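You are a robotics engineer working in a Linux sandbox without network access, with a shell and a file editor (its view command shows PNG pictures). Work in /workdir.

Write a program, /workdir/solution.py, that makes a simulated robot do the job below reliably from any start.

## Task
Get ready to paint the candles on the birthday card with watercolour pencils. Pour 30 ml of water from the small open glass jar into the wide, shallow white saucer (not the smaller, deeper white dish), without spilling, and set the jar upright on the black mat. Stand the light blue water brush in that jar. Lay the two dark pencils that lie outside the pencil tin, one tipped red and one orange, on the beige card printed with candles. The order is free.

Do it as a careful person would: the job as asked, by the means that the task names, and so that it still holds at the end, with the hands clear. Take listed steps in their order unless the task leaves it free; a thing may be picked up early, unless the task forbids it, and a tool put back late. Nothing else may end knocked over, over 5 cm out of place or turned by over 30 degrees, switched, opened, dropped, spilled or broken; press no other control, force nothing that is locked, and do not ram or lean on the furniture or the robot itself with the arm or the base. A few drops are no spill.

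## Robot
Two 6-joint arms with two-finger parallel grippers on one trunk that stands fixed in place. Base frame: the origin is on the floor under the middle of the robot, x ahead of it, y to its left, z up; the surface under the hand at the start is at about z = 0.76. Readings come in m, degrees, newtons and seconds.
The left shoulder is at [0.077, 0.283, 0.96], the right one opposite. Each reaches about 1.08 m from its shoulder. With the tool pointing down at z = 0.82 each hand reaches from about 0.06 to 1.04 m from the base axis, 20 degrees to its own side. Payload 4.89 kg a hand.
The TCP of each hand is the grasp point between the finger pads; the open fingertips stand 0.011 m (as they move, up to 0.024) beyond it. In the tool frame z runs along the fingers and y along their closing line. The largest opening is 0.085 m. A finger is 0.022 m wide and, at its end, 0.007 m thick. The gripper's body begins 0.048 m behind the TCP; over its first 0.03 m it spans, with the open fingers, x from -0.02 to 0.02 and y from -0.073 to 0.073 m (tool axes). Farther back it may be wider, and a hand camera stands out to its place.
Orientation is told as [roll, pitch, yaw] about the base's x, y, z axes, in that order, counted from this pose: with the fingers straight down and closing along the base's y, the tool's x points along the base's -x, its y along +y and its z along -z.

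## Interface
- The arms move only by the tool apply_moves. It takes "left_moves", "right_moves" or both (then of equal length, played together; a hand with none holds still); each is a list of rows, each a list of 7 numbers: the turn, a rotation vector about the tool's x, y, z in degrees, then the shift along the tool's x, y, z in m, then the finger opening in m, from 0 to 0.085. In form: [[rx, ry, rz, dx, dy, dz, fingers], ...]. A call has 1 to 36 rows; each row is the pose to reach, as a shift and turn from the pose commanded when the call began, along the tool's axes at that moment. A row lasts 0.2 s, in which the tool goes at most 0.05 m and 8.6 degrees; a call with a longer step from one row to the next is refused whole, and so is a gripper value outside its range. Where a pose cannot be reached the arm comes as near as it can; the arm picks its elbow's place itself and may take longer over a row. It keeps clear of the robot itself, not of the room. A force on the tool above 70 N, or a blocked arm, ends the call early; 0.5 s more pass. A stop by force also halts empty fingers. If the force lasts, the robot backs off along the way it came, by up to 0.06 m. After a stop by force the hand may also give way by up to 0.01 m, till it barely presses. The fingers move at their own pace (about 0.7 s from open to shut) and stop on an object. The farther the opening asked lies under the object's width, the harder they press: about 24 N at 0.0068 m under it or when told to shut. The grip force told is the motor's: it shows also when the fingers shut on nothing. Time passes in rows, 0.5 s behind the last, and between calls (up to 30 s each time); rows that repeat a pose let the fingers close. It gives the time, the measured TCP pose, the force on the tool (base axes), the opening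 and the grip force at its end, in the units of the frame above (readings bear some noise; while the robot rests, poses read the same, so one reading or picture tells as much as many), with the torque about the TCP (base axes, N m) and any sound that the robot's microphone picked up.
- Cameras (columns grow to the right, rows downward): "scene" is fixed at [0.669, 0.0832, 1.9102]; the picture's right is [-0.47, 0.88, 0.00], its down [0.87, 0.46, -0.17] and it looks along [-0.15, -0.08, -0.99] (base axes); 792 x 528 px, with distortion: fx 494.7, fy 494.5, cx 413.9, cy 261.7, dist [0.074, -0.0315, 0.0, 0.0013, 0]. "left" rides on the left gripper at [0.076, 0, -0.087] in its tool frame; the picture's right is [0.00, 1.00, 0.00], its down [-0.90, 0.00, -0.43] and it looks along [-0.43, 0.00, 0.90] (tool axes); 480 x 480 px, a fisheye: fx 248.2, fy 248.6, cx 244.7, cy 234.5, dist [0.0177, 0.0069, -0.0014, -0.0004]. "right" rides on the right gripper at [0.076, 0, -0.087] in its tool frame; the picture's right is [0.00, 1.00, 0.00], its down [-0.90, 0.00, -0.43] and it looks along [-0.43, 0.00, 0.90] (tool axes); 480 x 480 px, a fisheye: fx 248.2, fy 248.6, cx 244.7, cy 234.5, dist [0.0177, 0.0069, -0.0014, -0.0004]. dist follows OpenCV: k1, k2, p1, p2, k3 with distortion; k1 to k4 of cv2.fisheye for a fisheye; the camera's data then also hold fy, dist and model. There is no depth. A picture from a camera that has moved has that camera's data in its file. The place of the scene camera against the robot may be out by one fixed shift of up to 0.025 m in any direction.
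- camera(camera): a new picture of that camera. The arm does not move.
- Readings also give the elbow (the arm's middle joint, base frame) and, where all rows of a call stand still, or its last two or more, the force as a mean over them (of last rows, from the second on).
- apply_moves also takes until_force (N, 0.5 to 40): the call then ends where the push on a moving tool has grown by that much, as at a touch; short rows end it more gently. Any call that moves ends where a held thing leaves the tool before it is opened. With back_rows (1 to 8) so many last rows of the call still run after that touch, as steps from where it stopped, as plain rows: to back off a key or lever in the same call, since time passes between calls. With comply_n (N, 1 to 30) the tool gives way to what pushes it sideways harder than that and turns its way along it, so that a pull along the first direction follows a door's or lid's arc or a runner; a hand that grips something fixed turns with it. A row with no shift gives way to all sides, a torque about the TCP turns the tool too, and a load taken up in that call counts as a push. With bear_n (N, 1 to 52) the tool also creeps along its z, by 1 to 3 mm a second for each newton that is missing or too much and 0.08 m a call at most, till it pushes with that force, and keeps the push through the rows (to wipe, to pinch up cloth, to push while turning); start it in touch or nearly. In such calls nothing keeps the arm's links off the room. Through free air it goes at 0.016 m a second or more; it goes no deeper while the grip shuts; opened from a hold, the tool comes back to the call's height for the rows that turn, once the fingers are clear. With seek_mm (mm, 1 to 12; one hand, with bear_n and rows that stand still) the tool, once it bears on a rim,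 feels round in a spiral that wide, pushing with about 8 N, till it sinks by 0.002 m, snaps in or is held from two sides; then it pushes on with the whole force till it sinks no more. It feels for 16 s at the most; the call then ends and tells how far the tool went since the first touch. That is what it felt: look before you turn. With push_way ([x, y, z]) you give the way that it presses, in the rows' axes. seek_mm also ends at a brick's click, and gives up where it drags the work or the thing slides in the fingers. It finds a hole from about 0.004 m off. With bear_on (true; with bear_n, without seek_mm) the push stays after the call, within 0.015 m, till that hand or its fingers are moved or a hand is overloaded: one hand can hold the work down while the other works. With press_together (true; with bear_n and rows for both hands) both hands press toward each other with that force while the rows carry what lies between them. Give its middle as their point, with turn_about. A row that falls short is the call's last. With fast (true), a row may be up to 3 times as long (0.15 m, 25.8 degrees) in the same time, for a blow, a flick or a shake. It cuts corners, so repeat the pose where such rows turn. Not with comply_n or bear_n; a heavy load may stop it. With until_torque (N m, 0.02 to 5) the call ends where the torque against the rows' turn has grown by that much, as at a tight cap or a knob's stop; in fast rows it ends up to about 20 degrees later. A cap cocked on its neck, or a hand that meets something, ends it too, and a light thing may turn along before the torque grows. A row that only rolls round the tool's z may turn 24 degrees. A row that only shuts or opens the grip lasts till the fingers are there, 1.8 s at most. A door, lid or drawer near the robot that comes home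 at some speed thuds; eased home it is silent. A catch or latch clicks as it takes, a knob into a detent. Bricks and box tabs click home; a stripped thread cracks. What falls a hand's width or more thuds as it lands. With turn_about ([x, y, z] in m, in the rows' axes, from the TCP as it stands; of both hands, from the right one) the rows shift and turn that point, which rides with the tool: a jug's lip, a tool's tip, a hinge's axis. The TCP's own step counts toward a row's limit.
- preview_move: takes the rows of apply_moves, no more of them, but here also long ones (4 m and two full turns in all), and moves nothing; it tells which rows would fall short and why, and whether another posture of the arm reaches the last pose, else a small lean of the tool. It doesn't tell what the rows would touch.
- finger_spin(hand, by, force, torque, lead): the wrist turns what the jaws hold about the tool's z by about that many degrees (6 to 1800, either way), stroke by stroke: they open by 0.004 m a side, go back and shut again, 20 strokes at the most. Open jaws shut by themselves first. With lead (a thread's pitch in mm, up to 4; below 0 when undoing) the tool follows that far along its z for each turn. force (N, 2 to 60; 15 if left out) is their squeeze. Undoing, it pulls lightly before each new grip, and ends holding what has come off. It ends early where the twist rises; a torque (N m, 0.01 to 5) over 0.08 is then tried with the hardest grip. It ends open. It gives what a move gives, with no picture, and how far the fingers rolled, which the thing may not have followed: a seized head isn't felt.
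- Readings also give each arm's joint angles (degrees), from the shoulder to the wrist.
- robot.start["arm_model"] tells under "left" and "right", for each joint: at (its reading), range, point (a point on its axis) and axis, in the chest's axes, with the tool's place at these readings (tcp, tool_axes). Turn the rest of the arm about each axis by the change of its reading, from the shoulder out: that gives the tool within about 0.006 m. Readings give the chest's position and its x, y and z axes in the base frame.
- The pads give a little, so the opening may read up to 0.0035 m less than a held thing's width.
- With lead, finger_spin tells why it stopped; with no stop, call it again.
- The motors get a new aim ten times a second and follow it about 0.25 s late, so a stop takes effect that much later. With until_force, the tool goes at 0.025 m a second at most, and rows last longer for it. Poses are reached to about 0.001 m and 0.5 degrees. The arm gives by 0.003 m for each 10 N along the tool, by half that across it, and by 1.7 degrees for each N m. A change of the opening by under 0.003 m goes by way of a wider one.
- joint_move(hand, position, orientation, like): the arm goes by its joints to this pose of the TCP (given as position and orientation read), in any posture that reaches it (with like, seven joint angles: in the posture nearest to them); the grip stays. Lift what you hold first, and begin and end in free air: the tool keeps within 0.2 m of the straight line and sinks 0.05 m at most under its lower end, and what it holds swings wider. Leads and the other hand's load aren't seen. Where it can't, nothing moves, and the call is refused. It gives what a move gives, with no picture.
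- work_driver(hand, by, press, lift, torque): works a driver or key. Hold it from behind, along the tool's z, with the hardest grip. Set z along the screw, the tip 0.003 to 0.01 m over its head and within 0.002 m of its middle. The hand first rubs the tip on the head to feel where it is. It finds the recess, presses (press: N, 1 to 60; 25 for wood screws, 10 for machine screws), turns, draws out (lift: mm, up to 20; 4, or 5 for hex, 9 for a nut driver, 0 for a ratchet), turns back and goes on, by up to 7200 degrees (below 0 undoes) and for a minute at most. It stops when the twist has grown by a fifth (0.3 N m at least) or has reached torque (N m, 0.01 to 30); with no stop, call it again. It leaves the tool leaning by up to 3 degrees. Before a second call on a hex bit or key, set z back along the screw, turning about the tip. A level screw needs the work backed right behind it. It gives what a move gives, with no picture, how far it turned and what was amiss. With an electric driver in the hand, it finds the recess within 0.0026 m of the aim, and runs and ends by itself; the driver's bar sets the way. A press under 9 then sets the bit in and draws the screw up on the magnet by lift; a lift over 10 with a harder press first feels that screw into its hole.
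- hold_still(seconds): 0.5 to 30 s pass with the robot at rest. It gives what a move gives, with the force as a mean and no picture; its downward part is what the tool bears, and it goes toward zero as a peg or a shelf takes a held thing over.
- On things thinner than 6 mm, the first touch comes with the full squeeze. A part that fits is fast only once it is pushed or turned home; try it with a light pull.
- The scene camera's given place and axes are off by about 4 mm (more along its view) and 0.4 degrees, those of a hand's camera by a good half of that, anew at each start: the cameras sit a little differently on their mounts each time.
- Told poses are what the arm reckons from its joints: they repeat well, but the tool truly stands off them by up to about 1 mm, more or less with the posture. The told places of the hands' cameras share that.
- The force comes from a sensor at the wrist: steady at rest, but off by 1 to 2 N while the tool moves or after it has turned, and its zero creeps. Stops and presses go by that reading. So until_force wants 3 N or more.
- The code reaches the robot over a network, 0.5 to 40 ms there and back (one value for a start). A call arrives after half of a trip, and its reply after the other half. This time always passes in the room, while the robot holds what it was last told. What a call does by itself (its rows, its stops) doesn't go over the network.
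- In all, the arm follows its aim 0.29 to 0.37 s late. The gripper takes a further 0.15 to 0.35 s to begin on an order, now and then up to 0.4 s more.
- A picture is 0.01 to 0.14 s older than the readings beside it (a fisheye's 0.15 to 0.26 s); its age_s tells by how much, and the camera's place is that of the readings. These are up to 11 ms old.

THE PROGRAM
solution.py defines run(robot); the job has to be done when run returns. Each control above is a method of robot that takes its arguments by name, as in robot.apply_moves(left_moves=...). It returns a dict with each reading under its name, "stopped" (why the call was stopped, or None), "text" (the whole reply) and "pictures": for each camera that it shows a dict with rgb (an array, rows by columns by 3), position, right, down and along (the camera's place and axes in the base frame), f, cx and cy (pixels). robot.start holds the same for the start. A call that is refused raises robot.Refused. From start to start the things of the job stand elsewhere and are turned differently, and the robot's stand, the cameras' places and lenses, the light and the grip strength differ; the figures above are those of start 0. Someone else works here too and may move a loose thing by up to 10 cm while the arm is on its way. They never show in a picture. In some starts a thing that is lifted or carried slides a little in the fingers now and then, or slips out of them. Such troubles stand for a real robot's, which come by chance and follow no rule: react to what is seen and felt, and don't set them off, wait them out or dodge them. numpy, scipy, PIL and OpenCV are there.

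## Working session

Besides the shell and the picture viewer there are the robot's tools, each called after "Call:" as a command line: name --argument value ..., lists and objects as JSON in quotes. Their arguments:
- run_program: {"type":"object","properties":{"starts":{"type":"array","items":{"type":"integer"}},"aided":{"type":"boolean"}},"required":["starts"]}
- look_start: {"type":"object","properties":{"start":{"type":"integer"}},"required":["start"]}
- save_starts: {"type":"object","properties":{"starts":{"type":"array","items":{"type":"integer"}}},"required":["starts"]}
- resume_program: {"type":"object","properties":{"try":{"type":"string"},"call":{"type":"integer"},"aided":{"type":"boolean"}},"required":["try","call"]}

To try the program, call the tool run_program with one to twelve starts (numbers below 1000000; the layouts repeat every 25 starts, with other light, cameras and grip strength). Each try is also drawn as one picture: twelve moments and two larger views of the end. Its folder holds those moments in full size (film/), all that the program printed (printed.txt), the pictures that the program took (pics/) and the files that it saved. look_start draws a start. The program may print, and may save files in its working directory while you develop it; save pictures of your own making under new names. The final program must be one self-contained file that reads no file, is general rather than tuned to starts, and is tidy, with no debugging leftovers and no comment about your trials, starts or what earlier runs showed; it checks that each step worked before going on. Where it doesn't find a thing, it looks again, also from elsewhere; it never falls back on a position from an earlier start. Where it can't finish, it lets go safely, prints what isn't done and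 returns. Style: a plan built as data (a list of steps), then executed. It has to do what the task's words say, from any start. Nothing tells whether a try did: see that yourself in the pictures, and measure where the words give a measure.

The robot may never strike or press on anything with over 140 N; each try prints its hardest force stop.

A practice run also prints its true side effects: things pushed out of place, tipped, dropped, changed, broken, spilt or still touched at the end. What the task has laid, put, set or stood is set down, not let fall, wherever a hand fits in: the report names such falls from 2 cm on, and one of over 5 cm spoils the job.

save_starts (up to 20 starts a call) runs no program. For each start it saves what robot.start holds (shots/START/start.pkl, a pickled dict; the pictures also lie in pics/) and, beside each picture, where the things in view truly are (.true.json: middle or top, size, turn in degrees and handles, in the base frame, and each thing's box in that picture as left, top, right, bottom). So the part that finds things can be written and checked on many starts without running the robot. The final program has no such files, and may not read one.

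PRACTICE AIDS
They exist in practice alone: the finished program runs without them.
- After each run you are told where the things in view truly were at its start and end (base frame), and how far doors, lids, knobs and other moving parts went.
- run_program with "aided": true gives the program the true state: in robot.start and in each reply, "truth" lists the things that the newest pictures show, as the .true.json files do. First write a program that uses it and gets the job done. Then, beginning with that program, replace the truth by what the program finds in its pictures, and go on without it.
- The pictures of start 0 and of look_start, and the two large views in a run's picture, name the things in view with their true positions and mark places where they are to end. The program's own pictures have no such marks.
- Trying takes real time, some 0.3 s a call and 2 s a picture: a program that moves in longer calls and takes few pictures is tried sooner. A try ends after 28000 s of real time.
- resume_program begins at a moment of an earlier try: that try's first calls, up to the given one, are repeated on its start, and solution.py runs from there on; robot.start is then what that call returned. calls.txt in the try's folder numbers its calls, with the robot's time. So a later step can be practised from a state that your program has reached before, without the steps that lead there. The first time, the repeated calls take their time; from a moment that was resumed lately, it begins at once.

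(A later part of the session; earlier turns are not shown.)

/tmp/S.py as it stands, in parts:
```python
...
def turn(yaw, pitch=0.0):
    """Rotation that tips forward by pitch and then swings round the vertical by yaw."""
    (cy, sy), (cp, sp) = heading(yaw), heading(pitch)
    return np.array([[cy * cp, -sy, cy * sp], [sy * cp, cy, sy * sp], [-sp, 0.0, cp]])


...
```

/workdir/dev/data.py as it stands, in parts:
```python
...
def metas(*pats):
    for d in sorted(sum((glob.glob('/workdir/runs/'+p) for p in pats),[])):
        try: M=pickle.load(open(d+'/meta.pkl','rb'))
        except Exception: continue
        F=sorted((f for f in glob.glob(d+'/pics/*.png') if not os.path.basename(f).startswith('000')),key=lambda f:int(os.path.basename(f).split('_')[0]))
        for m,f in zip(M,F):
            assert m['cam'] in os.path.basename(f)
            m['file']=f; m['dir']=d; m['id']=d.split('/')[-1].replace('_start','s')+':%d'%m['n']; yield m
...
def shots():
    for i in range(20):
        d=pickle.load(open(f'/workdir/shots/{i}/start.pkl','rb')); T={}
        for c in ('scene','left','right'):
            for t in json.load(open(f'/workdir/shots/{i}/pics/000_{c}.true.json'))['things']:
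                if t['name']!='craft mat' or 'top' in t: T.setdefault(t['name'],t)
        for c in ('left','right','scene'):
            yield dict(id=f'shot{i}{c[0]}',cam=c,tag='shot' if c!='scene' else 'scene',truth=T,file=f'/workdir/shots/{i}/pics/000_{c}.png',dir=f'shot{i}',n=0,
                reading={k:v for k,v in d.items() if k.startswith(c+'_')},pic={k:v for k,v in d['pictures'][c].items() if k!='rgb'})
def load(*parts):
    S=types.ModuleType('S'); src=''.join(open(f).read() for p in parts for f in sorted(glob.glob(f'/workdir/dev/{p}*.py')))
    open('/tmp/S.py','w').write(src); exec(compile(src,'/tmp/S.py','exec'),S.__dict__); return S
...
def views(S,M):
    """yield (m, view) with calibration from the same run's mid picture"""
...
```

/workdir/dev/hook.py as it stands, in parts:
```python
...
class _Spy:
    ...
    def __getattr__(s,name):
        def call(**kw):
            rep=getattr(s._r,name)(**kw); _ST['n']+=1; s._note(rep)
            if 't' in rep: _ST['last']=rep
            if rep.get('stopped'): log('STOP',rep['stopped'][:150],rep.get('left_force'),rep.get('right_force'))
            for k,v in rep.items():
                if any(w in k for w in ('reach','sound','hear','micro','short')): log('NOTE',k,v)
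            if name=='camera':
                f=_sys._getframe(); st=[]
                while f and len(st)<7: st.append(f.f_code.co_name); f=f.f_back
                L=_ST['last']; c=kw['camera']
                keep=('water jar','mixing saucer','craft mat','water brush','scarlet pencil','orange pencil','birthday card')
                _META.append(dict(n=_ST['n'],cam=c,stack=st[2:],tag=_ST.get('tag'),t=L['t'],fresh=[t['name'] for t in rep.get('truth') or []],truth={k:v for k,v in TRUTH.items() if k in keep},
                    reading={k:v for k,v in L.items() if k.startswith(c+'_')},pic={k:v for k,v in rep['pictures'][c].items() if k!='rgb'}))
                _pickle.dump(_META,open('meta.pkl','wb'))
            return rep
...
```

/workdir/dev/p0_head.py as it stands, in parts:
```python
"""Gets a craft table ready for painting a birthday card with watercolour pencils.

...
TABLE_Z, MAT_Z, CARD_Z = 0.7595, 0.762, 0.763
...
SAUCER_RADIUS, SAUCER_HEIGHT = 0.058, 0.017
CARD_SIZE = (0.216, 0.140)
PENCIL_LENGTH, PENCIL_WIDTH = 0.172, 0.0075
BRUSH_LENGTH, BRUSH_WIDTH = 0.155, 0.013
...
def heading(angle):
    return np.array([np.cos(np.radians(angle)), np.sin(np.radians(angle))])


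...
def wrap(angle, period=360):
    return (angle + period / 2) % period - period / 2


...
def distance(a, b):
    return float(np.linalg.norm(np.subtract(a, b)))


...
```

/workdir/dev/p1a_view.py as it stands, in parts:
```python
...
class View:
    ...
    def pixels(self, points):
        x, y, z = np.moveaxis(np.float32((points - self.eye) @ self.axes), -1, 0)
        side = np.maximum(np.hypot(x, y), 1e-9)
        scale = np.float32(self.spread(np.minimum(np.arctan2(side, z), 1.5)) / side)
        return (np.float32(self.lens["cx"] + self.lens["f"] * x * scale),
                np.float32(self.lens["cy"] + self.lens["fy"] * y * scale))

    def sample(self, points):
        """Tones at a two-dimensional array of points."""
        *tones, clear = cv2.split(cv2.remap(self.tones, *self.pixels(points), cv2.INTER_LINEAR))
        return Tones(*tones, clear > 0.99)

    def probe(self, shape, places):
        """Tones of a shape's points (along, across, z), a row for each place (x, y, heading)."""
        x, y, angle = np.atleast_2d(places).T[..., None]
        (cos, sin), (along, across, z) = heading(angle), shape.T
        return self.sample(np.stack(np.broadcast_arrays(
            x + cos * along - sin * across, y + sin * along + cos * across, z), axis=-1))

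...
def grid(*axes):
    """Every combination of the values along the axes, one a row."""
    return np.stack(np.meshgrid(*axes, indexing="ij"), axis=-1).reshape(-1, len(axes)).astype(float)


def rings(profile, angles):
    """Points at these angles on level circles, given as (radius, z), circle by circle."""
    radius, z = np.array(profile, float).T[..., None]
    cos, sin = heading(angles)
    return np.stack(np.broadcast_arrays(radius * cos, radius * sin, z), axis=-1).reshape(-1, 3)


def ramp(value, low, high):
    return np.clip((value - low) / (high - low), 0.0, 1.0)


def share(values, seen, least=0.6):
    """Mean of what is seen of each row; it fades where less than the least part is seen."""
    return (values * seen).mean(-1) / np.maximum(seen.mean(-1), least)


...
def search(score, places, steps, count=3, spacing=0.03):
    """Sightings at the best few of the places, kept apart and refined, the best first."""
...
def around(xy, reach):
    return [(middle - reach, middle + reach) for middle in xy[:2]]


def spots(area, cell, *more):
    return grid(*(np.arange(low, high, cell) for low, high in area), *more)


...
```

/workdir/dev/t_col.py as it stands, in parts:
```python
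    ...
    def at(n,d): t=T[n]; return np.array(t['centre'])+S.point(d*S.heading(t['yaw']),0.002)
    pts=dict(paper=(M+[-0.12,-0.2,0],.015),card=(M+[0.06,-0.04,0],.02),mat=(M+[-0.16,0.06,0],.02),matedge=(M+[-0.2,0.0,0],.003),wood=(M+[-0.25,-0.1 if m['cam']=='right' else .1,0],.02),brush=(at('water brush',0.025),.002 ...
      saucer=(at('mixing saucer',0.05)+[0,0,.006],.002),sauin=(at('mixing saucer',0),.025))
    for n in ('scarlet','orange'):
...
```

View /workdir/v/m.png

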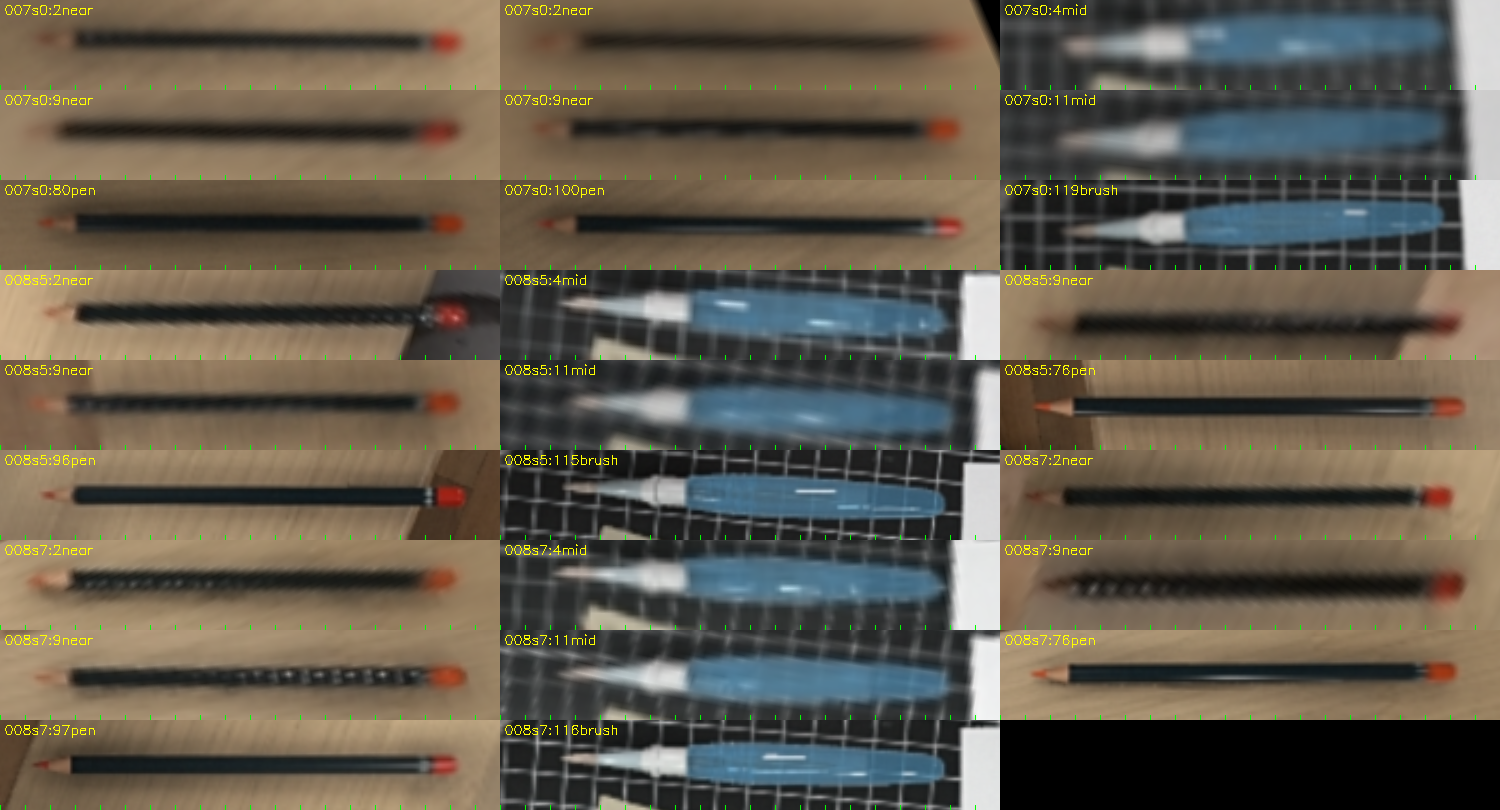

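```bash
cd /workdir; cat > dev/p1b_find.py <<'E'
# --------------------------------------------------------------------------------------- finders
# Each takes views and an area ((x from, to), (y from, to)) and returns sightings, the best first.

def outline_score(views, outline, margins, measure, least=0.6):
    """Scores places by how the tones just inside outline(0) differ from those just outside."""
    inner, outer = (np.vstack([outline(side * margin) for margin in margins]) for side in (-1, 1))

    def score(places):
        pairs = [(view.probe(inner, places), view.probe(outer, places)) for view in views]
        return share(np.hstack([measure(a, b) for a, b in pairs]),
                     np.hstack([a.seen & b.seen for a, b in pairs]), least / len(views))
    return score


def rectangle(size, z, margin):
    parts, (length, width) = np.linspace(-0.45, 0.45, 8), size
    return np.vstack([grid(parts * length, [-width / 2 - margin, width / 2 + margin], [z]),
                      grid([-length / 2 - margin, length / 2 + margin], parts * width, [z])])


def find_outline(views, outline, measure, places, cell, spin, floor, least=0.6):
    rough = search(outline_score(views, outline, [cell], measure, least), places, [cell / 2, cell / 2, spin])
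    fine = search(outline_score(views, outline, [cell, cell / 2, 0.0015], measure, least),
                  np.array([[*s.at, s.angle] for s in rough]), [cell / 2, cell / 2, spin])
    return [s._replace(angle=wrap(s.angle, 180)) for s in fine if s.score > floor]


def find_mat(views, area):
    def dark_on_wood(mat, wood):
        return ramp(wood.warmth - mat.warmth, 0.05, 0.2) * ramp(wood.light - mat.light, 0.1, 0.5)

    return find_outline(views, partial(rectangle, MAT_SIZE, MAT_Z), dark_on_wood,
                        spots(area, 0.02, np.arange(-24, 25, 4)), 0.02, 2, floor=0.55)


def find_card(views, area):
    def beige_on_mat(card, mat):
        beige = ramp(card.warmth - card.redness, 0.04, 0.08) * ramp(card.redness, 0.16, 0.11)
        return beige * ramp(card.light - mat.light, 0.1, 0.4)

    return find_outline(views, partial(rectangle, CARD_SIZE, CARD_Z), beige_on_mat,
                        spots(area, 0.015, np.arange(0, 180, 9)), 0.012, 3, floor=0.5)


def find_saucer(views, area, least=0.6):
    """Told from the smaller dish by the size of its white rim."""
    def rim(margin):
        return rings([(SAUCER_RADIUS + margin, TABLE_Z + SAUCER_HEIGHT)], np.arange(0, 360, 7.5))

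    def white_on_table(china, table):
        bluer = (china.light - china.warmth) - (table.light - table.warmth)
        return ramp(bluer, 0.1, 0.35) * ramp(np.abs(china.warmth - china.redness), 0.2, 0.14)

    return find_outline(views, rim, white_on_table, spots(area, 0.005, [0]), 0.005, 0, 0.7, least)


def bar_score(view, z, stretches, flank):
    """Scores places for a thin thing by stretches of (places along it, measure, weight), where a
    measure compares the tones on its middle line with those at one side of it."""
    def score(places):
        total = 1.0
        for along, measure, weight in stretches:
            middle, left, right = (view.probe(grid(along, [side], [z]), places) for side in (0, flank, -flank))
            values = np.minimum(measure(middle, left), measure(middle, right))
            total = total * (1 - weight + weight * share(values, middle.seen & left.seen & right.seen))
        return total
    return score


def marks(view, area, z, radius, measure, floor, count):
    """The places where measure(tones) stands out most from its surroundings."""
    x, y = np.meshgrid(*(np.arange(low - 0.09, high + 0.09, 0.002) for low, high in area), indexing="ij")
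    tones = view.sample(np.dstack([x, y, np.full_like(x, z)]))
    size = 2 * round(radius / 0.002) + 1
    height = ndimage.white_tophat(ndimage.gaussian_filter(measure(tones), size / 8), 2 * size) * tones.seen
    top = (height == ndimage.maximum_filter(height, size)) & (height > floor)
    return np.column_stack([x[top], y[top]])[np.argsort(-height[top])[:count]]


def swung_about(pivots, along, step):
    """Places of a thing whose point at along lies on one of the pivots, at all headings."""
    index, offset, angle = grid(range(len(pivots)), along, np.arange(0, 360, step)).T
    return np.column_stack([pivots[index.astype(int)] - (offset * heading(angle)).T, angle])


def find_pencils(view, area):
    """Lone dark pencils with a red or orange cap; the heading points to the cap."""
    def darker(pencil, ground):
        return np.tanh(np.maximum(ground.light - pencil.light, 0) / 0.4) * ramp(pencil.redness, 0.3, 0.2)

    def redder(cap, ground):
        return np.tanh(np.maximum(cap.redness - np.maximum(ground.redness, 0.1), 0) / 0.2)

    def bare(cone, _):
        return ramp(cone.warmth, 0.1, 0.3)

    z = TABLE_Z + 0.005
    score = bar_score(view, z, [(np.linspace(-0.066, 0.066, 23), darker, 1.0),
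                                ([0.076, 0.079, 0.082], redder, 0.9), ([-0.073, -0.077], bare, 0.6)], 0.009)
    caps = marks(view, area, z, 0.006, lambda tones: tones.redness, 0.1, 60)
    found = search(score, swung_about(caps, [0.079], 2), [0.002, 0.002, 1.5], count=4, spacing=0.015)
    return [pencil for pencil in found if pencil.score > 0.0]


def find_brush(view, area):
    """The brush lying flat; the heading points from the butt to the bristles."""
    def bluer(barrel, ground):
        return np.tanh(np.maximum(np.minimum(ground.warmth, 0) - barrel.warmth, 0) / 0.25)

    def white(ferrule, _):
        return ramp(np.abs(ferrule.warmth), 0.3, 0.15) * ramp(ferrule.light, 4.2, 5.0)

    z = MAT_Z + BRUSH_WIDTH / 2
    score = bar_score(view, z, [(np.linspace(-0.074, 0.022, 17), bluer, 1.0),
                                (np.linspace(0.028, 0.052, 7), white, 0.6)], 0.014)
    blues = marks(view, area, z, 0.01, lambda tones: -np.minimum(tones.warmth, 0), 0.12, 40)
    found = search(score, swung_about(blues, np.arange(-0.065, 0.02, 0.01), 6), [0.004, 0.004, 3], 4, 0.01)
    return [brush for brush in found if brush.score > 0.0]


JAR_RINGS = [(0.0305, 0.049), (0.033, 0.051), (0.036, 0.0485), (0.031, 0.044), (0.035, 0.043),
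             (0.031, 0.039), (0.035, 0.037), (0.0365, 0.031)]


def ring_score(view, profile, step):
    """Scores places by how closely the picture's edges run along these circles round them."""
    light = cv2.GaussianBlur(view.tones[..., 0], (0, 0), 0.7)
    gx, gy = cv2.Scharr(light, -1, 1, 0) / 32, cv2.Scharr(light, -1, 0, 1) / 32
    xx, yy, xy = (cv2.GaussianBlur(part, (0, 0), 0.8) for part in (gx * gx, gy * gy, gx * gy))
    edges = np.dstack([yy - xx, -2 * xy]) * (view.tones[..., 3] / (xx + yy + 0.02 ** 2))[..., None]
    shape = rings(profile, np.arange(0, 360, step)).reshape(len(profile), -1, 3) + [0, 0, MAT_Z]

    def score(places):
        u, v = view.pixels(shape + (places * [1, 1, 0])[:, None, None])
        du, dv = (np.roll(w, -1, axis=-1) - np.roll(w, 1, axis=-1) for w in (u, v))
        u, v, du, dv = (w.reshape(len(places), -1) for w in (u, v, du, dv))
        cos, sin = cv2.split(cv2.remap(edges, u, v, cv2.INTER_LINEAR))
        return ((cos * (du * du - dv * dv) + sin * 2 * du * dv) / (du * du + dv * dv + 1e-9)).mean(-1)
    return score


def find_jar(views, area):
    """The clear jar shows as many edges that all run round one upright axis."""
    def joint(profile, step):
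        scores = [ring_score(view, profile, step) for view in views]
        return lambda places: np.mean([score(places) for score in scores], axis=0)

    rough = search(joint(JAR_RINGS[1::2], 15), spots(area, 0.005, [0]), [0.002, 0.002, 0])
    fine = search(joint(JAR_RINGS, 4), np.array([[*s.at, 0] for s in rough]), [0.002, 0.002, 0])
    return [jar for jar in fine if jar.score > 0.0]


E
sed -i 's/^CARD_SIZE = (0.216, 0.140)/MAT_SIZE, CARD_SIZE = (0.42, 0.66), (0.216, 0.140)/' dev/p0_head.py
cat > dev/t.py <<'E'
import sys,time; sys.path.insert(0,'dev')
from data import *; from mont import mont
S=load('p0','p1')
def rep(F,t,per=360):
    c=np.array(t.get('centre',t.get('top'))[:2])
    if not F: return 'none'
    f=F[0]; e=(f.at-c)*1000
    o=[g.score for g in F if S.distance(g.at,c)>0.03]
    return '%4.0f %4.0f %4.0f s%.2f/%.2f'%(*e,S.wrap(f.angle-t.get('yaw',0),per),f.score,max(o+[0]))
for m,v in views(S,[m for m in metas('007*','008*') if m['tag'] in ('mid','far')]):
    T=m['truth']; M=T['craft mat']['top']; t=time.time()
    print(m['id'],m['cam'][0],m['tag'],'| mat',rep(S.find_mat([v],[(0.55,1.1),(-0.05,0.45)]),T['craft mat'],90),'| card',rep(S.find_card([v],S.around(M,0.25)),T['birthday card'],90),
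      '| sau',rep(S.find_saucer([v],[(0.35,1.25),(-0.5,0.1)]),T['mixing saucer'],1),'| br',rep(S.find_brush(v,S.around(M,0.35)),T['water brush'],360),
      '| jar',rep(S.find_jar([v],[(M[0]-0.22,M[0]+0.22),(M[1]-0.34,M[1]+0.34)]),T['water jar'],1),round(time.time()-t,1))
E
python dev/t.py
```

```text
007s0:4 l mid | mat none | card   -4   -1   10 s0.88/0.00 | sau   -4    5    0 s0.92/0.00 | br   -5  -54   -2 s0.94/0.94 | jar    1   -3    0 s0.64/0.52 0.7
007s0:6 l far | mat   10   18   -0 s0.55/0.00 | card   -2    0   10 s0.95/0.00 | sau none | br   -1   -0  178 s0.97/0.97 | jar   -1    0    0 s0.62/0.39 0.7
007s0:11 r mid | mat none | card   -1    0   11 s0.88/0.00 | sau   -2    4    0 s0.99/0.00 | br   -1    2  178 s0.97/0.93 | jar    5    5    0 s0.56/0.42 0.7
007s0:13 r far | mat   12  -20    0 s0.67/0.00 | card   -0   -0   11 s0.94/0.00 | sau    1    6    0 s0.73/0.00 | br   -1    3  178 s0.97/0.93 | jar    1    2    0 s0.56/0.39 0.7
008s5:4 l mid | mat none | card   -3   -1   10 s0.93/0.00 | sau   -3    5    0 s0.99/0.00 | br   -0   -1 -179 s0.97/0.96 | jar    2   -5    0 s0.53/0.36 0.7
008s5:6 l far | mat   13   21   -0 s0.57/0.00 | card   -2    0   10 s0.94/0.51 | sau none | br   94  155   62 s0.42/0.42 | jar   -1   -1    0 s0.65/0.31 0.7
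008s5:11 r mid | mat none | card    1   -5   10 s0.93/0.00 | sau   -2    0    0 s1.00/0.00 | br    1   -1 -178 s0.97/0.91 | jar  -18    0    0 s0.53/0.36 0.7
008s5:13 r far | mat   22  -23   -0 s0.58/0.58 | card   -0   -2   10 s0.95/0.00 | sau none | br  528  273  -42 s0.49/0.49 | jar   -1    0    0 s0.70/0.31 0.7
008s7:4 l mid | mat none | card   -4    1   10 s0.94/0.00 | sau   -2    8    0 s0.98/0.00 | br   -3    2 -178 s0.97/0.97 | jar  218  429    0 s0.51/0.51 0.7
008s7:6 l far | mat   11   22   -0 s0.59/0.00 | card   -2   -0   11 s0.95/0.58 | sau none | br   59  183   48 s0.41/0.41 | jar   -6   29    0 s0.37/0.34 0.7
008s7:11 r mid | mat none | card    1   -2   10 s0.95/0.00 | sau   -0    2    0 s1.00/0.00 | br    1    0 -178 s0.97/0.92 | jar    2    1    0 s0.50/0.40 0.6
008s7:13 r far | mat   16  -22    0 s0.58/0.00 | card    1   -2   10 s0.95/0.54 | sau none | br   68  173   57 s0.54/0.54 | jar    2   -0    0 s0.65/0.36 0.7
008s9:4 l mid | mat none | card   -0   -2   11 s0.94/0.00 | sau   -2    4    0 s1.00/0.00 | br   -0   -2  174 s0.97/0.96 | jar    1   -3    0 s0.60/0.42 0.7
008s9:6 l far | mat   17   21    0 s0.56/0.00 | card    1    0   10 s0.97/0.00 | sau none | br   84  164   52 s0.32/0.32 | jar    0    1    0 s0.64/0.28 0.7
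008s9:11 r mid | mat none | card    1   -2   10 s0.92/0.00 | sau    0    1    0 s1.00/0.00 | br    1   -1  174 s0.96/0.92 | jar    2    2    0 s0.61/0.38 0.7
008s9:13 r far | mat   21  -22   -0 s0.56/0.56 | card    1   -2   10 s0.99/0.00 | sau none | br  507   62  134 s0.21/0.21 | jar    2    1    0 s0.65/0.31 0.6
```

```bash
cd /workdir; python - <<'E'
s=open('dev/p1b_find.py').read()
s=s.replace('''        return ((cos * (du * du - dv * dv) + sin * 2 * du * dv) / (du * du + dv * dv + 1e-9)).mean(-1)
''','''        ways = np.exp(2j * np.arctan2(dv, du))
        ways -= ways.mean(-1, keepdims=True)        # so that parallel stripes score nothing
        return (cos * ways.real + sin * ways.imag).mean(-1)
''')
s=s.replace('''    def white(ferrule, _):
        return ramp(np.abs(ferrule.warmth), 0.3, 0.15) * ramp(ferrule.light, 4.2, 5.0)
''','''    def white(ferrule, ground):
        return ramp(np.abs(ferrule.warmth), 0.3, 0.15) * np.tanh(np.abs(ferrule.light - ground.light) / 0.3)
''')
open('dev/p1b_find.py','w').write(s)
import sys; sys.path.insert(0,'dev')
from data import *
print([m['truth']['craft mat'] for m in shots()][0:9:3])
S=load('p0','p1')
for m,v in views(S,[m for m in metas('007*','008*') if m['tag'] in ('mid',) and m['cam']=='left']):
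    M=np.array(m['truth']['craft mat']['top']); out=[]
    for a in (0,180,90,270):
        d=np.arange(0.18,0.36,0.001); t=v.sample((S.grid(d,np.linspace(-0.1,0.1,21),[0])@S.turn(a).T+M).reshape(len(d),-1,3)); w=np.median(t.warmth,1)
        out.append(d[np.argmax(w>0.15)])
    print(np.round(out,3))
E
python dev/t.py | cut -d'|' -f1,5,6
```

```text
[{'name': 'craft mat', 'top': [0.838, 0.137, 0.762], 'size': [0.66, 0.42], 'yaw': -90.0}, {'name': 'craft mat', 'top': [0.838, 0.287, 0.762], 'size': [0.66, 0.42], 'yaw': -90.0}, {'name': 'craft mat', 'top': [0.838, 0.187, 0.762], 'size': [0.66, 0.42], 'yaw': -90.0}]
[0.212 0.226 0.345 0.346]
[0.218 0.226 0.347 0.35 ]
[0.216 0.228 0.35  0.346]
[0.22  0.225 0.345 0.352]
007s0:4 l mid | br   -2   -2  178 s0.94/0.00 | jar    1   -3    0 s0.61/0.48 0.8
007s0:6 l far | br   -0    0  177 s0.97/0.00 | jar   -1    0    0 s0.59/0.32 0.7
007s0:11 r mid | br   -1    1  179 s0.95/0.00 | jar    4    5    0 s0.54/0.38 0.6
007s0:13 r far | br   -1    3  178 s0.97/0.00 | jar    1    2    0 s0.56/0.35 0.7
008s5:4 l mid | br   -1   -2 -178 s0.97/0.00 | jar    2   -4    0 s0.50/0.36 0.7
008s5:6 l far | br   52  184  -92 s0.46/0.46 | jar   -1   -1    0 s0.62/0.30 0.7
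008s5:11 r mid | br    1   -2 -177 s0.96/0.61 | jar  -18    0    0 s0.53/0.31 0.6
008s5:13 r far | br  104  136   65 s0.55/0.55 | jar   -1    1    0 s0.70/0.27 0.7
008s7:4 l mid | br   -3    2 -178 s0.97/0.00 | jar   -2   -2    0 s0.42/0.41 0.8
008s7:6 l far | br   62  182   52 s0.47/0.47 | jar   73  417    0 s0.33/0.33 0.8
008s7:11 r mid | br    1    0 -178 s0.97/0.57 | jar    2    1    0 s0.50/0.35 0.7
008s7:13 r far | br   57  183   81 s0.55/0.55 | jar    2   -0    0 s0.64/0.28 0.7
008s9:4 l mid | br    0   -3  174 s0.97/0.00 | jar    1   -3    0 s0.58/0.41 0.7
008s9:6 l far | br   83  165   50 s0.47/0.47 | jar    0    1    0 s0.62/0.29 0.6
008s9:11 r mid | br    1   -0  175 s0.96/0.00 | jar    2    2    0 s0.59/0.34 0.7
008s9:13 r far | br  174  175  -34 s0.19/0.19 | jar    2   -1    0 s0.64/0.28 0.7
```

```bash
cd /workdir; sed -i 's/(0.42, 0.66), (0.216/(0.444, 0.695), (0.216/' dev/p0_head.py
python - <<'E'
s=open('dev/p1b_find.py').read()
s=s.replace('''        return (cos * ways.real + sin * ways.imag).mean(-1)
''','''        sectors = (cos * ways.real + sin * ways.imag).reshape(len(places), len(profile), 12, -1).mean((1, 3))
        return sectors.mean(-1) - sectors.std(-1)
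''').replace("joint(JAR_RINGS[1::2], 15)","joint(JAR_RINGS[1::2], 10)").replace("joint(JAR_RINGS, 4)","joint(JAR_RINGS, 3)")
open('dev/p1b_find.py','w').write(s)
E
cat > dev/ev.py <<'E'
import sys,time; sys.path.insert(0,'/workdir/dev')
from data import *; from mont import mont
S=load('p0','p1')
def rep(F,t,per=360):
    c=np.array(t.get('centre',t.get('top'))[:2])
    if not F: return 'none'
    f=F[0]; e=(f.at-c)*1000
    o=[g.score for g in F if S.distance(g.at,c)>0.03]
    return '%4.0f %4.0f %4.0f s%.2f/%.2f'%(*e,S.wrap(f.angle-t.get('yaw',0),per),f.score,max(o+[0]))
E
cat > dev/t.py <<'E'
from ev import *
for d in ('007*','008*5','008*7','008*9'):
    V=list(views(S,[m for m in metas(d) if m['tag'] in ('mid','far')])); T=V[-1][0]['truth']; M=T['craft mat']['top']; V=[v for m,v in V]; t=time.time()
    print(d,'| mat',rep(S.find_mat(V,[(0.55,1.1),(-0.05,0.45)]),T['craft mat'],90),'| card',rep(S.find_card(V,S.around(M,0.25)),T['birthday card'],90),
      '| sau',rep(S.find_saucer(V,[(0.35,1.25),(-0.5,0.1)]),T['mixing saucer'],1),'| jar',rep(S.find_jar(V,[(M[0]-0.3,M[0]+0.3),(M[1]-0.55,M[1]+0.4)]),T['water jar'],1),round(time.time()-t,1))
for m,v in views(S,[m for m in metas('007*','008*') if m['tag'] in ('jar','jar2','jar3','bover','bdone')]):
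    T=m['truth']['water jar']; J=np.array(T['centre'][:2]); F=S.find_jar([v],S.around(J+0.0021,0.12))
    print(m['id'],m['tag'],rep(F,T,1),'lateral %.1f'%(1000*(F[0].at-J)@v.tool_axes[:2,1]) if F else '')
E
python dev/t.py
```

```text
007* | mat   -4   -2    0 s0.73/0.00 | card   -2    0   10 s0.90/0.00 | sau   -2    4    0 s0.95/0.00 | jar   -2    1    0 s0.40/0.13 4.0
008*5 | mat    1   -6    0 s0.67/0.00 | card   -1   -2   10 s0.89/0.00 | sau   -2    2    0 s0.92/0.00 | jar   -0   -1    0 s0.43/0.11 3.9
008*7 | mat   -2    1    0 s0.67/0.00 | card   -0   -2   12 s0.85/0.00 | sau   -1    3    0 s0.80/0.00 | jar   -1    1    0 s0.30/0.09 3.8
008*9 | mat    1   -4    0 s0.72/0.00 | card    1   -2   10 s0.94/0.00 | sau   -1    2    0 s0.98/0.00 | jar    0    3    0 s0.49/0.14 3.2
007s0:20 jar    0    2    0 s0.56/0.00 lateral 1.5
007s0:22 jar2   -3    3    0 s0.57/0.01 lateral 3.6
007s0:24 jar3   -0   -1    0 s0.49/0.00 lateral -0.8
007s0:72 jar3    0    2    0 s0.51/0.03 lateral 1.4
007s0:74 jar   -2    3    0 s0.57/0.01 lateral 3.4
007s0:128 bover    2   -2    0 s0.53/0.05 lateral -1.7
007s0:136 bdone    1    1    0 s0.44/0.09 lateral 1.2
007s0:138 bdone    0   -0    0 s0.46/0.12 lateral -0.4
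007s0:139 bdone    0   -0    0 s0.45/0.12 lateral -0.1
007s0:141 bdone    1    0    0 s0.41/0.00 lateral 0.4
007s0:143 bdone   -1   -3    0 s0.44/0.05 lateral -2.0
008s5:20 jar   -0   -1    0 s0.61/0.01 lateral -0.8
008s5:22 jar2   -3   -1    0 s0.58/0.01 lateral -0.6
008s5:24 jar3   -4   -1    0 s0.54/0.00 lateral -0.7
008s5:68 jar3   -2   -2    0 s0.56/0.00 lateral -0.4
008s5:70 jar   -0    0    0 s0.53/0.01 lateral 0.4
008s5:124 bover    1    2    0 s0.24/0.11 lateral 1.9
008s5:132 bdone   -1    1    0 s0.46/0.00 lateral 1.0
008s5:134 bdone   -1    0    0 s0.44/0.00 lateral 0.3
008s5:135 bdone   -1    0    0 s0.43/0.00 lateral 0.0
008s5:137 bdone    1   -1    0 s0.39/0.01 lateral -1.3
008s5:139 bdone    0    1    0 s0.41/0.02 lateral 0.8
008s7:20 jar    1   -2    0 s0.65/0.00 lateral -1.7
008s7:22 jar2   -2   -2    0 s0.59/0.03 lateral -1.5
008s7:24 jar3   -3   -2    0 s0.55/0.01 lateral -1.4
008s7:68 jar3    0   -2    0 s0.56/0.04 lateral -2.0
008s7:70 jar    1    0    0 s0.52/0.05 lateral -0.4
008s7:125 bover   -0    0    0 s0.22/0.13 lateral 0.0
008s7:133 bdone   -4    3    0 s0.41/0.00 lateral 2.0
008s7:135 bdone   -1   -1    0 s0.41/0.00 lateral -1.4
008s7:136 bdone   -4    3    0 s0.41/0.01 lateral 1.7
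008s7:138 bdone   -1   -2    0 s0.40/0.01 lateral -2.3
008s7:140 bdone    0    1    0 s0.50/0.08 lateral 0.6
008s9:20 jar   -2   -1    0 s0.56/0.05 lateral -0.8
008s9:22 jar2   -1   -1    0 s0.54/0.04 lateral -0.8
008s9:24 jar3   -3   -2    0 s0.51/0.02 lateral -1.0
008s9:72 jar3   -0   -2    0 s0.49/0.01 lateral -1.2
008s9:74 jar    2   -1    0 s0.53/0.00 lateral -2.3
```

```bash
cd /workdir; cat > dev/t.py <<'E'
from ev import *
V=list(views(S,[m for m in metas('007*','008*') if m['tag'] in ('jar','jar2','jar3')]))
def mk(view,profile,w,step=3,power=1,eps=0.02,ridge=0,sig=0.7,kstd=1):
    light = cv2.GaussianBlur(view.tones[..., 0], (0, 0), sig)
    gx, gy = cv2.Scharr(light, -1, 1, 0) / 32, cv2.Scharr(light, -1, 0, 1) / 32
    xx, yy, xy = (cv2.GaussianBlur(part, (0, 0), 0.8) for part in (gx * gx, gy * gy, gx * gy))
    edges = np.dstack([yy - xx, -2 * xy]) * (view.tones[..., 3] / (xx + yy + eps ** 2))[..., None]
    shape = S.rings(profile, np.arange(0, 360, step)).reshape(len(profile), -1, 3) + [0, 0, S.MAT_Z]; w=np.array(w,float); w=w/w[w>0].sum()
    def score(places):
        u, v = view.pixels(shape + (places * [1, 1, 0])[:, None, None])
        du, dv = (np.roll(w, -1, axis=-1) - np.roll(w, 1, axis=-1) for w in (u, v))
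        u, v, du, dv = (w.reshape(len(places), -1) for w in (u, v, du, dv))
        cos, sin = cv2.split(cv2.remap(edges, u, v, cv2.INTER_LINEAR))
        ways = np.exp(2j * np.arctan2(dv, du))
        if power==1: ways -= ways.mean(-1, keepdims=True)
        a=(cos * ways.real + sin * ways.imag)
        if power>1: a=np.maximum(a,0)**power
        sec = np.einsum('nps,p->ns',a.reshape(len(places), len(profile), 12, -1).mean(3),w)
        r=0
        if ridge:
            A=np.arange(0,360,5); L=[view.probe(S.rings([(r,z+S.MAT_Z)],A),places).light for r,z in ((0.0345,0.048),(0.039,0.05),(0.029,0.049))]
            r=ridge*(np.tanh((L[0]-L[1])/0.3)+np.tanh((L[0]-L[2])/0.3)).mean(-1)
        return sec.mean(-1) - kstd*sec.std(-1)+r
    return score
B=S.JAR_RINGS
D=[(r,z) for z in (0.051,0.047,0.043,0.039,0.035) for r in (0.0305,0.0335,0.0365)]+[(0.0365,0.031)]
for name,kw in dict(base=dict(profile=B,w=[1]*8),k0=dict(profile=B,w=[1]*8,kstd=0),dense=dict(profile=D,w=[1]*16),dense0=dict(profile=D,w=[1]*16,kstd=0),p4=dict(profile=D,w=[1]*16,power=4,kstd=0),neg=dict(profile=D+[(0.0405,0.05),(0.041,0.044)],w=[1]*16+[-3,-3],kstd=0),
     eps=dict(profile=D,w=[1]*16,eps=0.01,kstd=0),ridge=dict(profile=B,w=[1]*8,ridge=0.3),ridge0=dict(profile=B,w=[1]*8,ridge=0.3,kstd=0)).items():
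    E=[]
    for m,v in V:
        J=np.array(m['truth']['water jar']['centre'][:2]); f=S.search(mk(v,**kw),S.spots(S.around(J+0.0004,0.007),0.001,[0]),[0.0005,0.0005,0],count=1)[0]
        y=v.tool_axes[:2,1]; E.append([(f.at-J)@y*1000,(f.at-J)@[y[1],-y[0]]*1000])
    E=np.array(E); print(name,E.mean(0).round(2),E.std(0).round(2),abs(E).max(0).round(1),E[:,0].round(1))
E
python dev/t.py
```

```text
base [-0.02 -1.35] [1.62 1.46] [3.6 4. ] [ 1.8  3.6  2.5 -0.1  3.3 -1.  -0.5 -0.7 -0.6  0.3 -1.9 -1.4 -1.2 -2.1
 -0.3 -0.8 -0.9 -0.4 -1.4  1.2]
k0 [-0.4  -1.46] [1.3  1.33] [3.2 3.5] [-0.6 -0.4 -0.6 -0.2  3.2 -1.1  0.1  1.1 -0.8  0.2 -1.1 -1.2  0.2 -2.1
 -3.  -1.7 -1.  -0.2 -0.3  1.6]
dense [-0.15 -0.99] [1.22 1.7 ] [2.  4.1] [ 0.6  1.8  1.9  1.4  1.8 -0.8 -0.6  0.5  0.2  0.2 -2.  -1.1 -1.1 -1.7
 -1.7 -1.6  0.3  0.2 -1.  -0.2]
dense0 [-0.15 -1.6 ] [0.91 1.9 ] [1.6 5.4] [ 0.6  1.4 -0.4  1.4  1.4 -0.4  0.3  0.6  0.3  0.  -0.2 -1.  -1.  -1.5
 -1.6 -1.2  0.2 -1.1 -0.5 -0.2]
p4 [-0.12 -0.77] [0.94 1.61] [1.8 4.1] [ 0.7  1.4 -0.1  1.   1.8  0.4 -0.5  0.4  0.5 -0.  -0.3 -1.5 -0.7 -1.5
 -1.5 -1.6  0.2 -0.7 -0.2  0. ]
neg [-0.11 -0.79] [1.04 2.03] [1.9 5.2] [ 1.3  1.4  0.1  1.9  1.2 -0.4 -0.3  0.5  0.3 -0.4 -0.9 -1.5 -1.1 -1.7
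 -1.9 -0.5  1.  -0.9 -0.3 -0.2]
eps [-0.06 -1.82] [0.9  2.04] [1.6 5.4] [ 0.6  1.4 -0.4  1.4  1.4 -0.2  0.3  0.1  0.4  0.  -0.2 -0.9 -1.  -1.5
 -1.6 -1.2  0.2  0.9 -0.8 -0.2]
ridge [-0.02 -1.74] [1.09 2.65] [1.9 6.5] [ 1.1  1.9  1.1 -0.2  1.7  0.2 -0.2  1.6 -0.3  0.  -1.3 -1.2 -0.6 -1.6
 -1.5 -0.8  0.8  0.5 -1.4 -0.2]
ridge0 [ 0.03 -1.83] [1.04 3.01] [2.2 6.5] [ 0.8  1.   1.   0.8  1.7  0.2  0.2  1.6  0.5  0.  -1.1 -1.1 -0.6 -2.2
 -1.5 -0.8  0.8  0.5 -1.  -0.2]
```

```bash
cd /workdir; python - <<'E'
s=open('dev/p1b_find.py').read()
a=s.index("JAR_RINGS = "); b=s.index("def ring_score")
s=s[:a]+'''JAR_RINGS = [*product((0.0305, 0.0335, 0.0365), (0.051, 0.047, 0.043, 0.039, 0.035)), (0.0365, 0.031)]


'''+s[b:]
s=s.replace("def ring_score(view, profile, step):","def ring_score(view, profile, step, evenness):").replace("- sectors.std(-1)","- evenness * sectors.std(-1)")
a=s.index("def find_jar")
s=s[:a]+'''def find_jar(views, area):
    """The clear jar shows as many edges that all run round one upright axis."""
    def joint(*options):
        scores = [ring_score(view, *options) for view in views]
        return lambda places: np.mean([score(places) for score in scores], axis=0)

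    rough = search(joint(JAR_RINGS[::3], 10, 1.0), spots(area, 0.005, [0]), [0.002, 0.002, 0])
    fine = joint(JAR_RINGS, 3, 0.0)
    return [jar._replace(at=search(fine, spots(around(jar.at, 0.006), 0.001, [0]), [0.0005, 0.0005, 0], 1)[0].at)
            for jar in rough if jar.score > 0.0]


'''
open('dev/p1b_find.py','w').write(s)
E
ls runs/006_start9 runs/004_start8 runs/005_start5 | tr '\n' ' '; python - <<'E'
import pickle,glob
f=sorted(glob.glob('/workdir/runs/006_start9/*.pkl'))[3]; d=pickle.load(open(f,'rb')); print(d.keys()); print([t for t in d['truth'] if t['name']=='water jar'])
E
```

```text
runs/004_start8: 000_pre_r.pkl 001_around_r.pkl 002_grip_r.pkl 003_lift_r.pkl 004_a00_r.pkl 005_a00_l.pkl 006_a15_r.pkl 007_a15_l.pkl 008_a25_r.pkl 009_a25_l.pkl 010_a30_r.pkl 011_a30_l.pkl 012_a35_r.pkl 013_a35_l.pkl 014_a40_r.pkl 015_a40_l.pkl 016_a45_r.pkl 017_a45_l.pkl 018_a50_r.pkl 019_a50_l.pkl 020_a00_r.pkl 021_a00_l.pkl 022_end_r.pkl 023_end_l.pkl 024_over_r.pkl 025_done_r.pkl 026_sau.pkl calls.txt film film.png log.txt pics printed.txt solution.py  runs/005_start5: 000_pre.pkl 001_pre2.pkl 002_mid.pkl 003_around.pkl 004_grip.pkl 005_lift1.pkl 006_lift2.pkl 007_lift3.pkl 008_carried.pkl 009_dumped.pkl 010_empty.pkl calls.txt film film.png log.txt pics printed.txt solution.py  runs/006_start9: 000_pre.pkl 001_pre2.pkl 002_mid.pkl 003_around.pkl 004_grip.pkl 005_lift1.pkl 006_lift2.pkl 007_lift3.pkl 008_carried.pkl 009_a35.pkl 010_aA.pkl 011_held.pkl 012_back.pkl calls.txt film film.png log.txt pics printed.txt solution.py dict_keys(['stopped', 'text', 'taken', 'truth', 'pictures'])
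[{'name': 'water jar', 'centre': [0.847, -0.047, 0.788], 'size': [0.074, 0.084, 0.052], 'yaw': -30.0, 'tilt': 0, 'foot_top_z': [0.762, 0.814]}]
```

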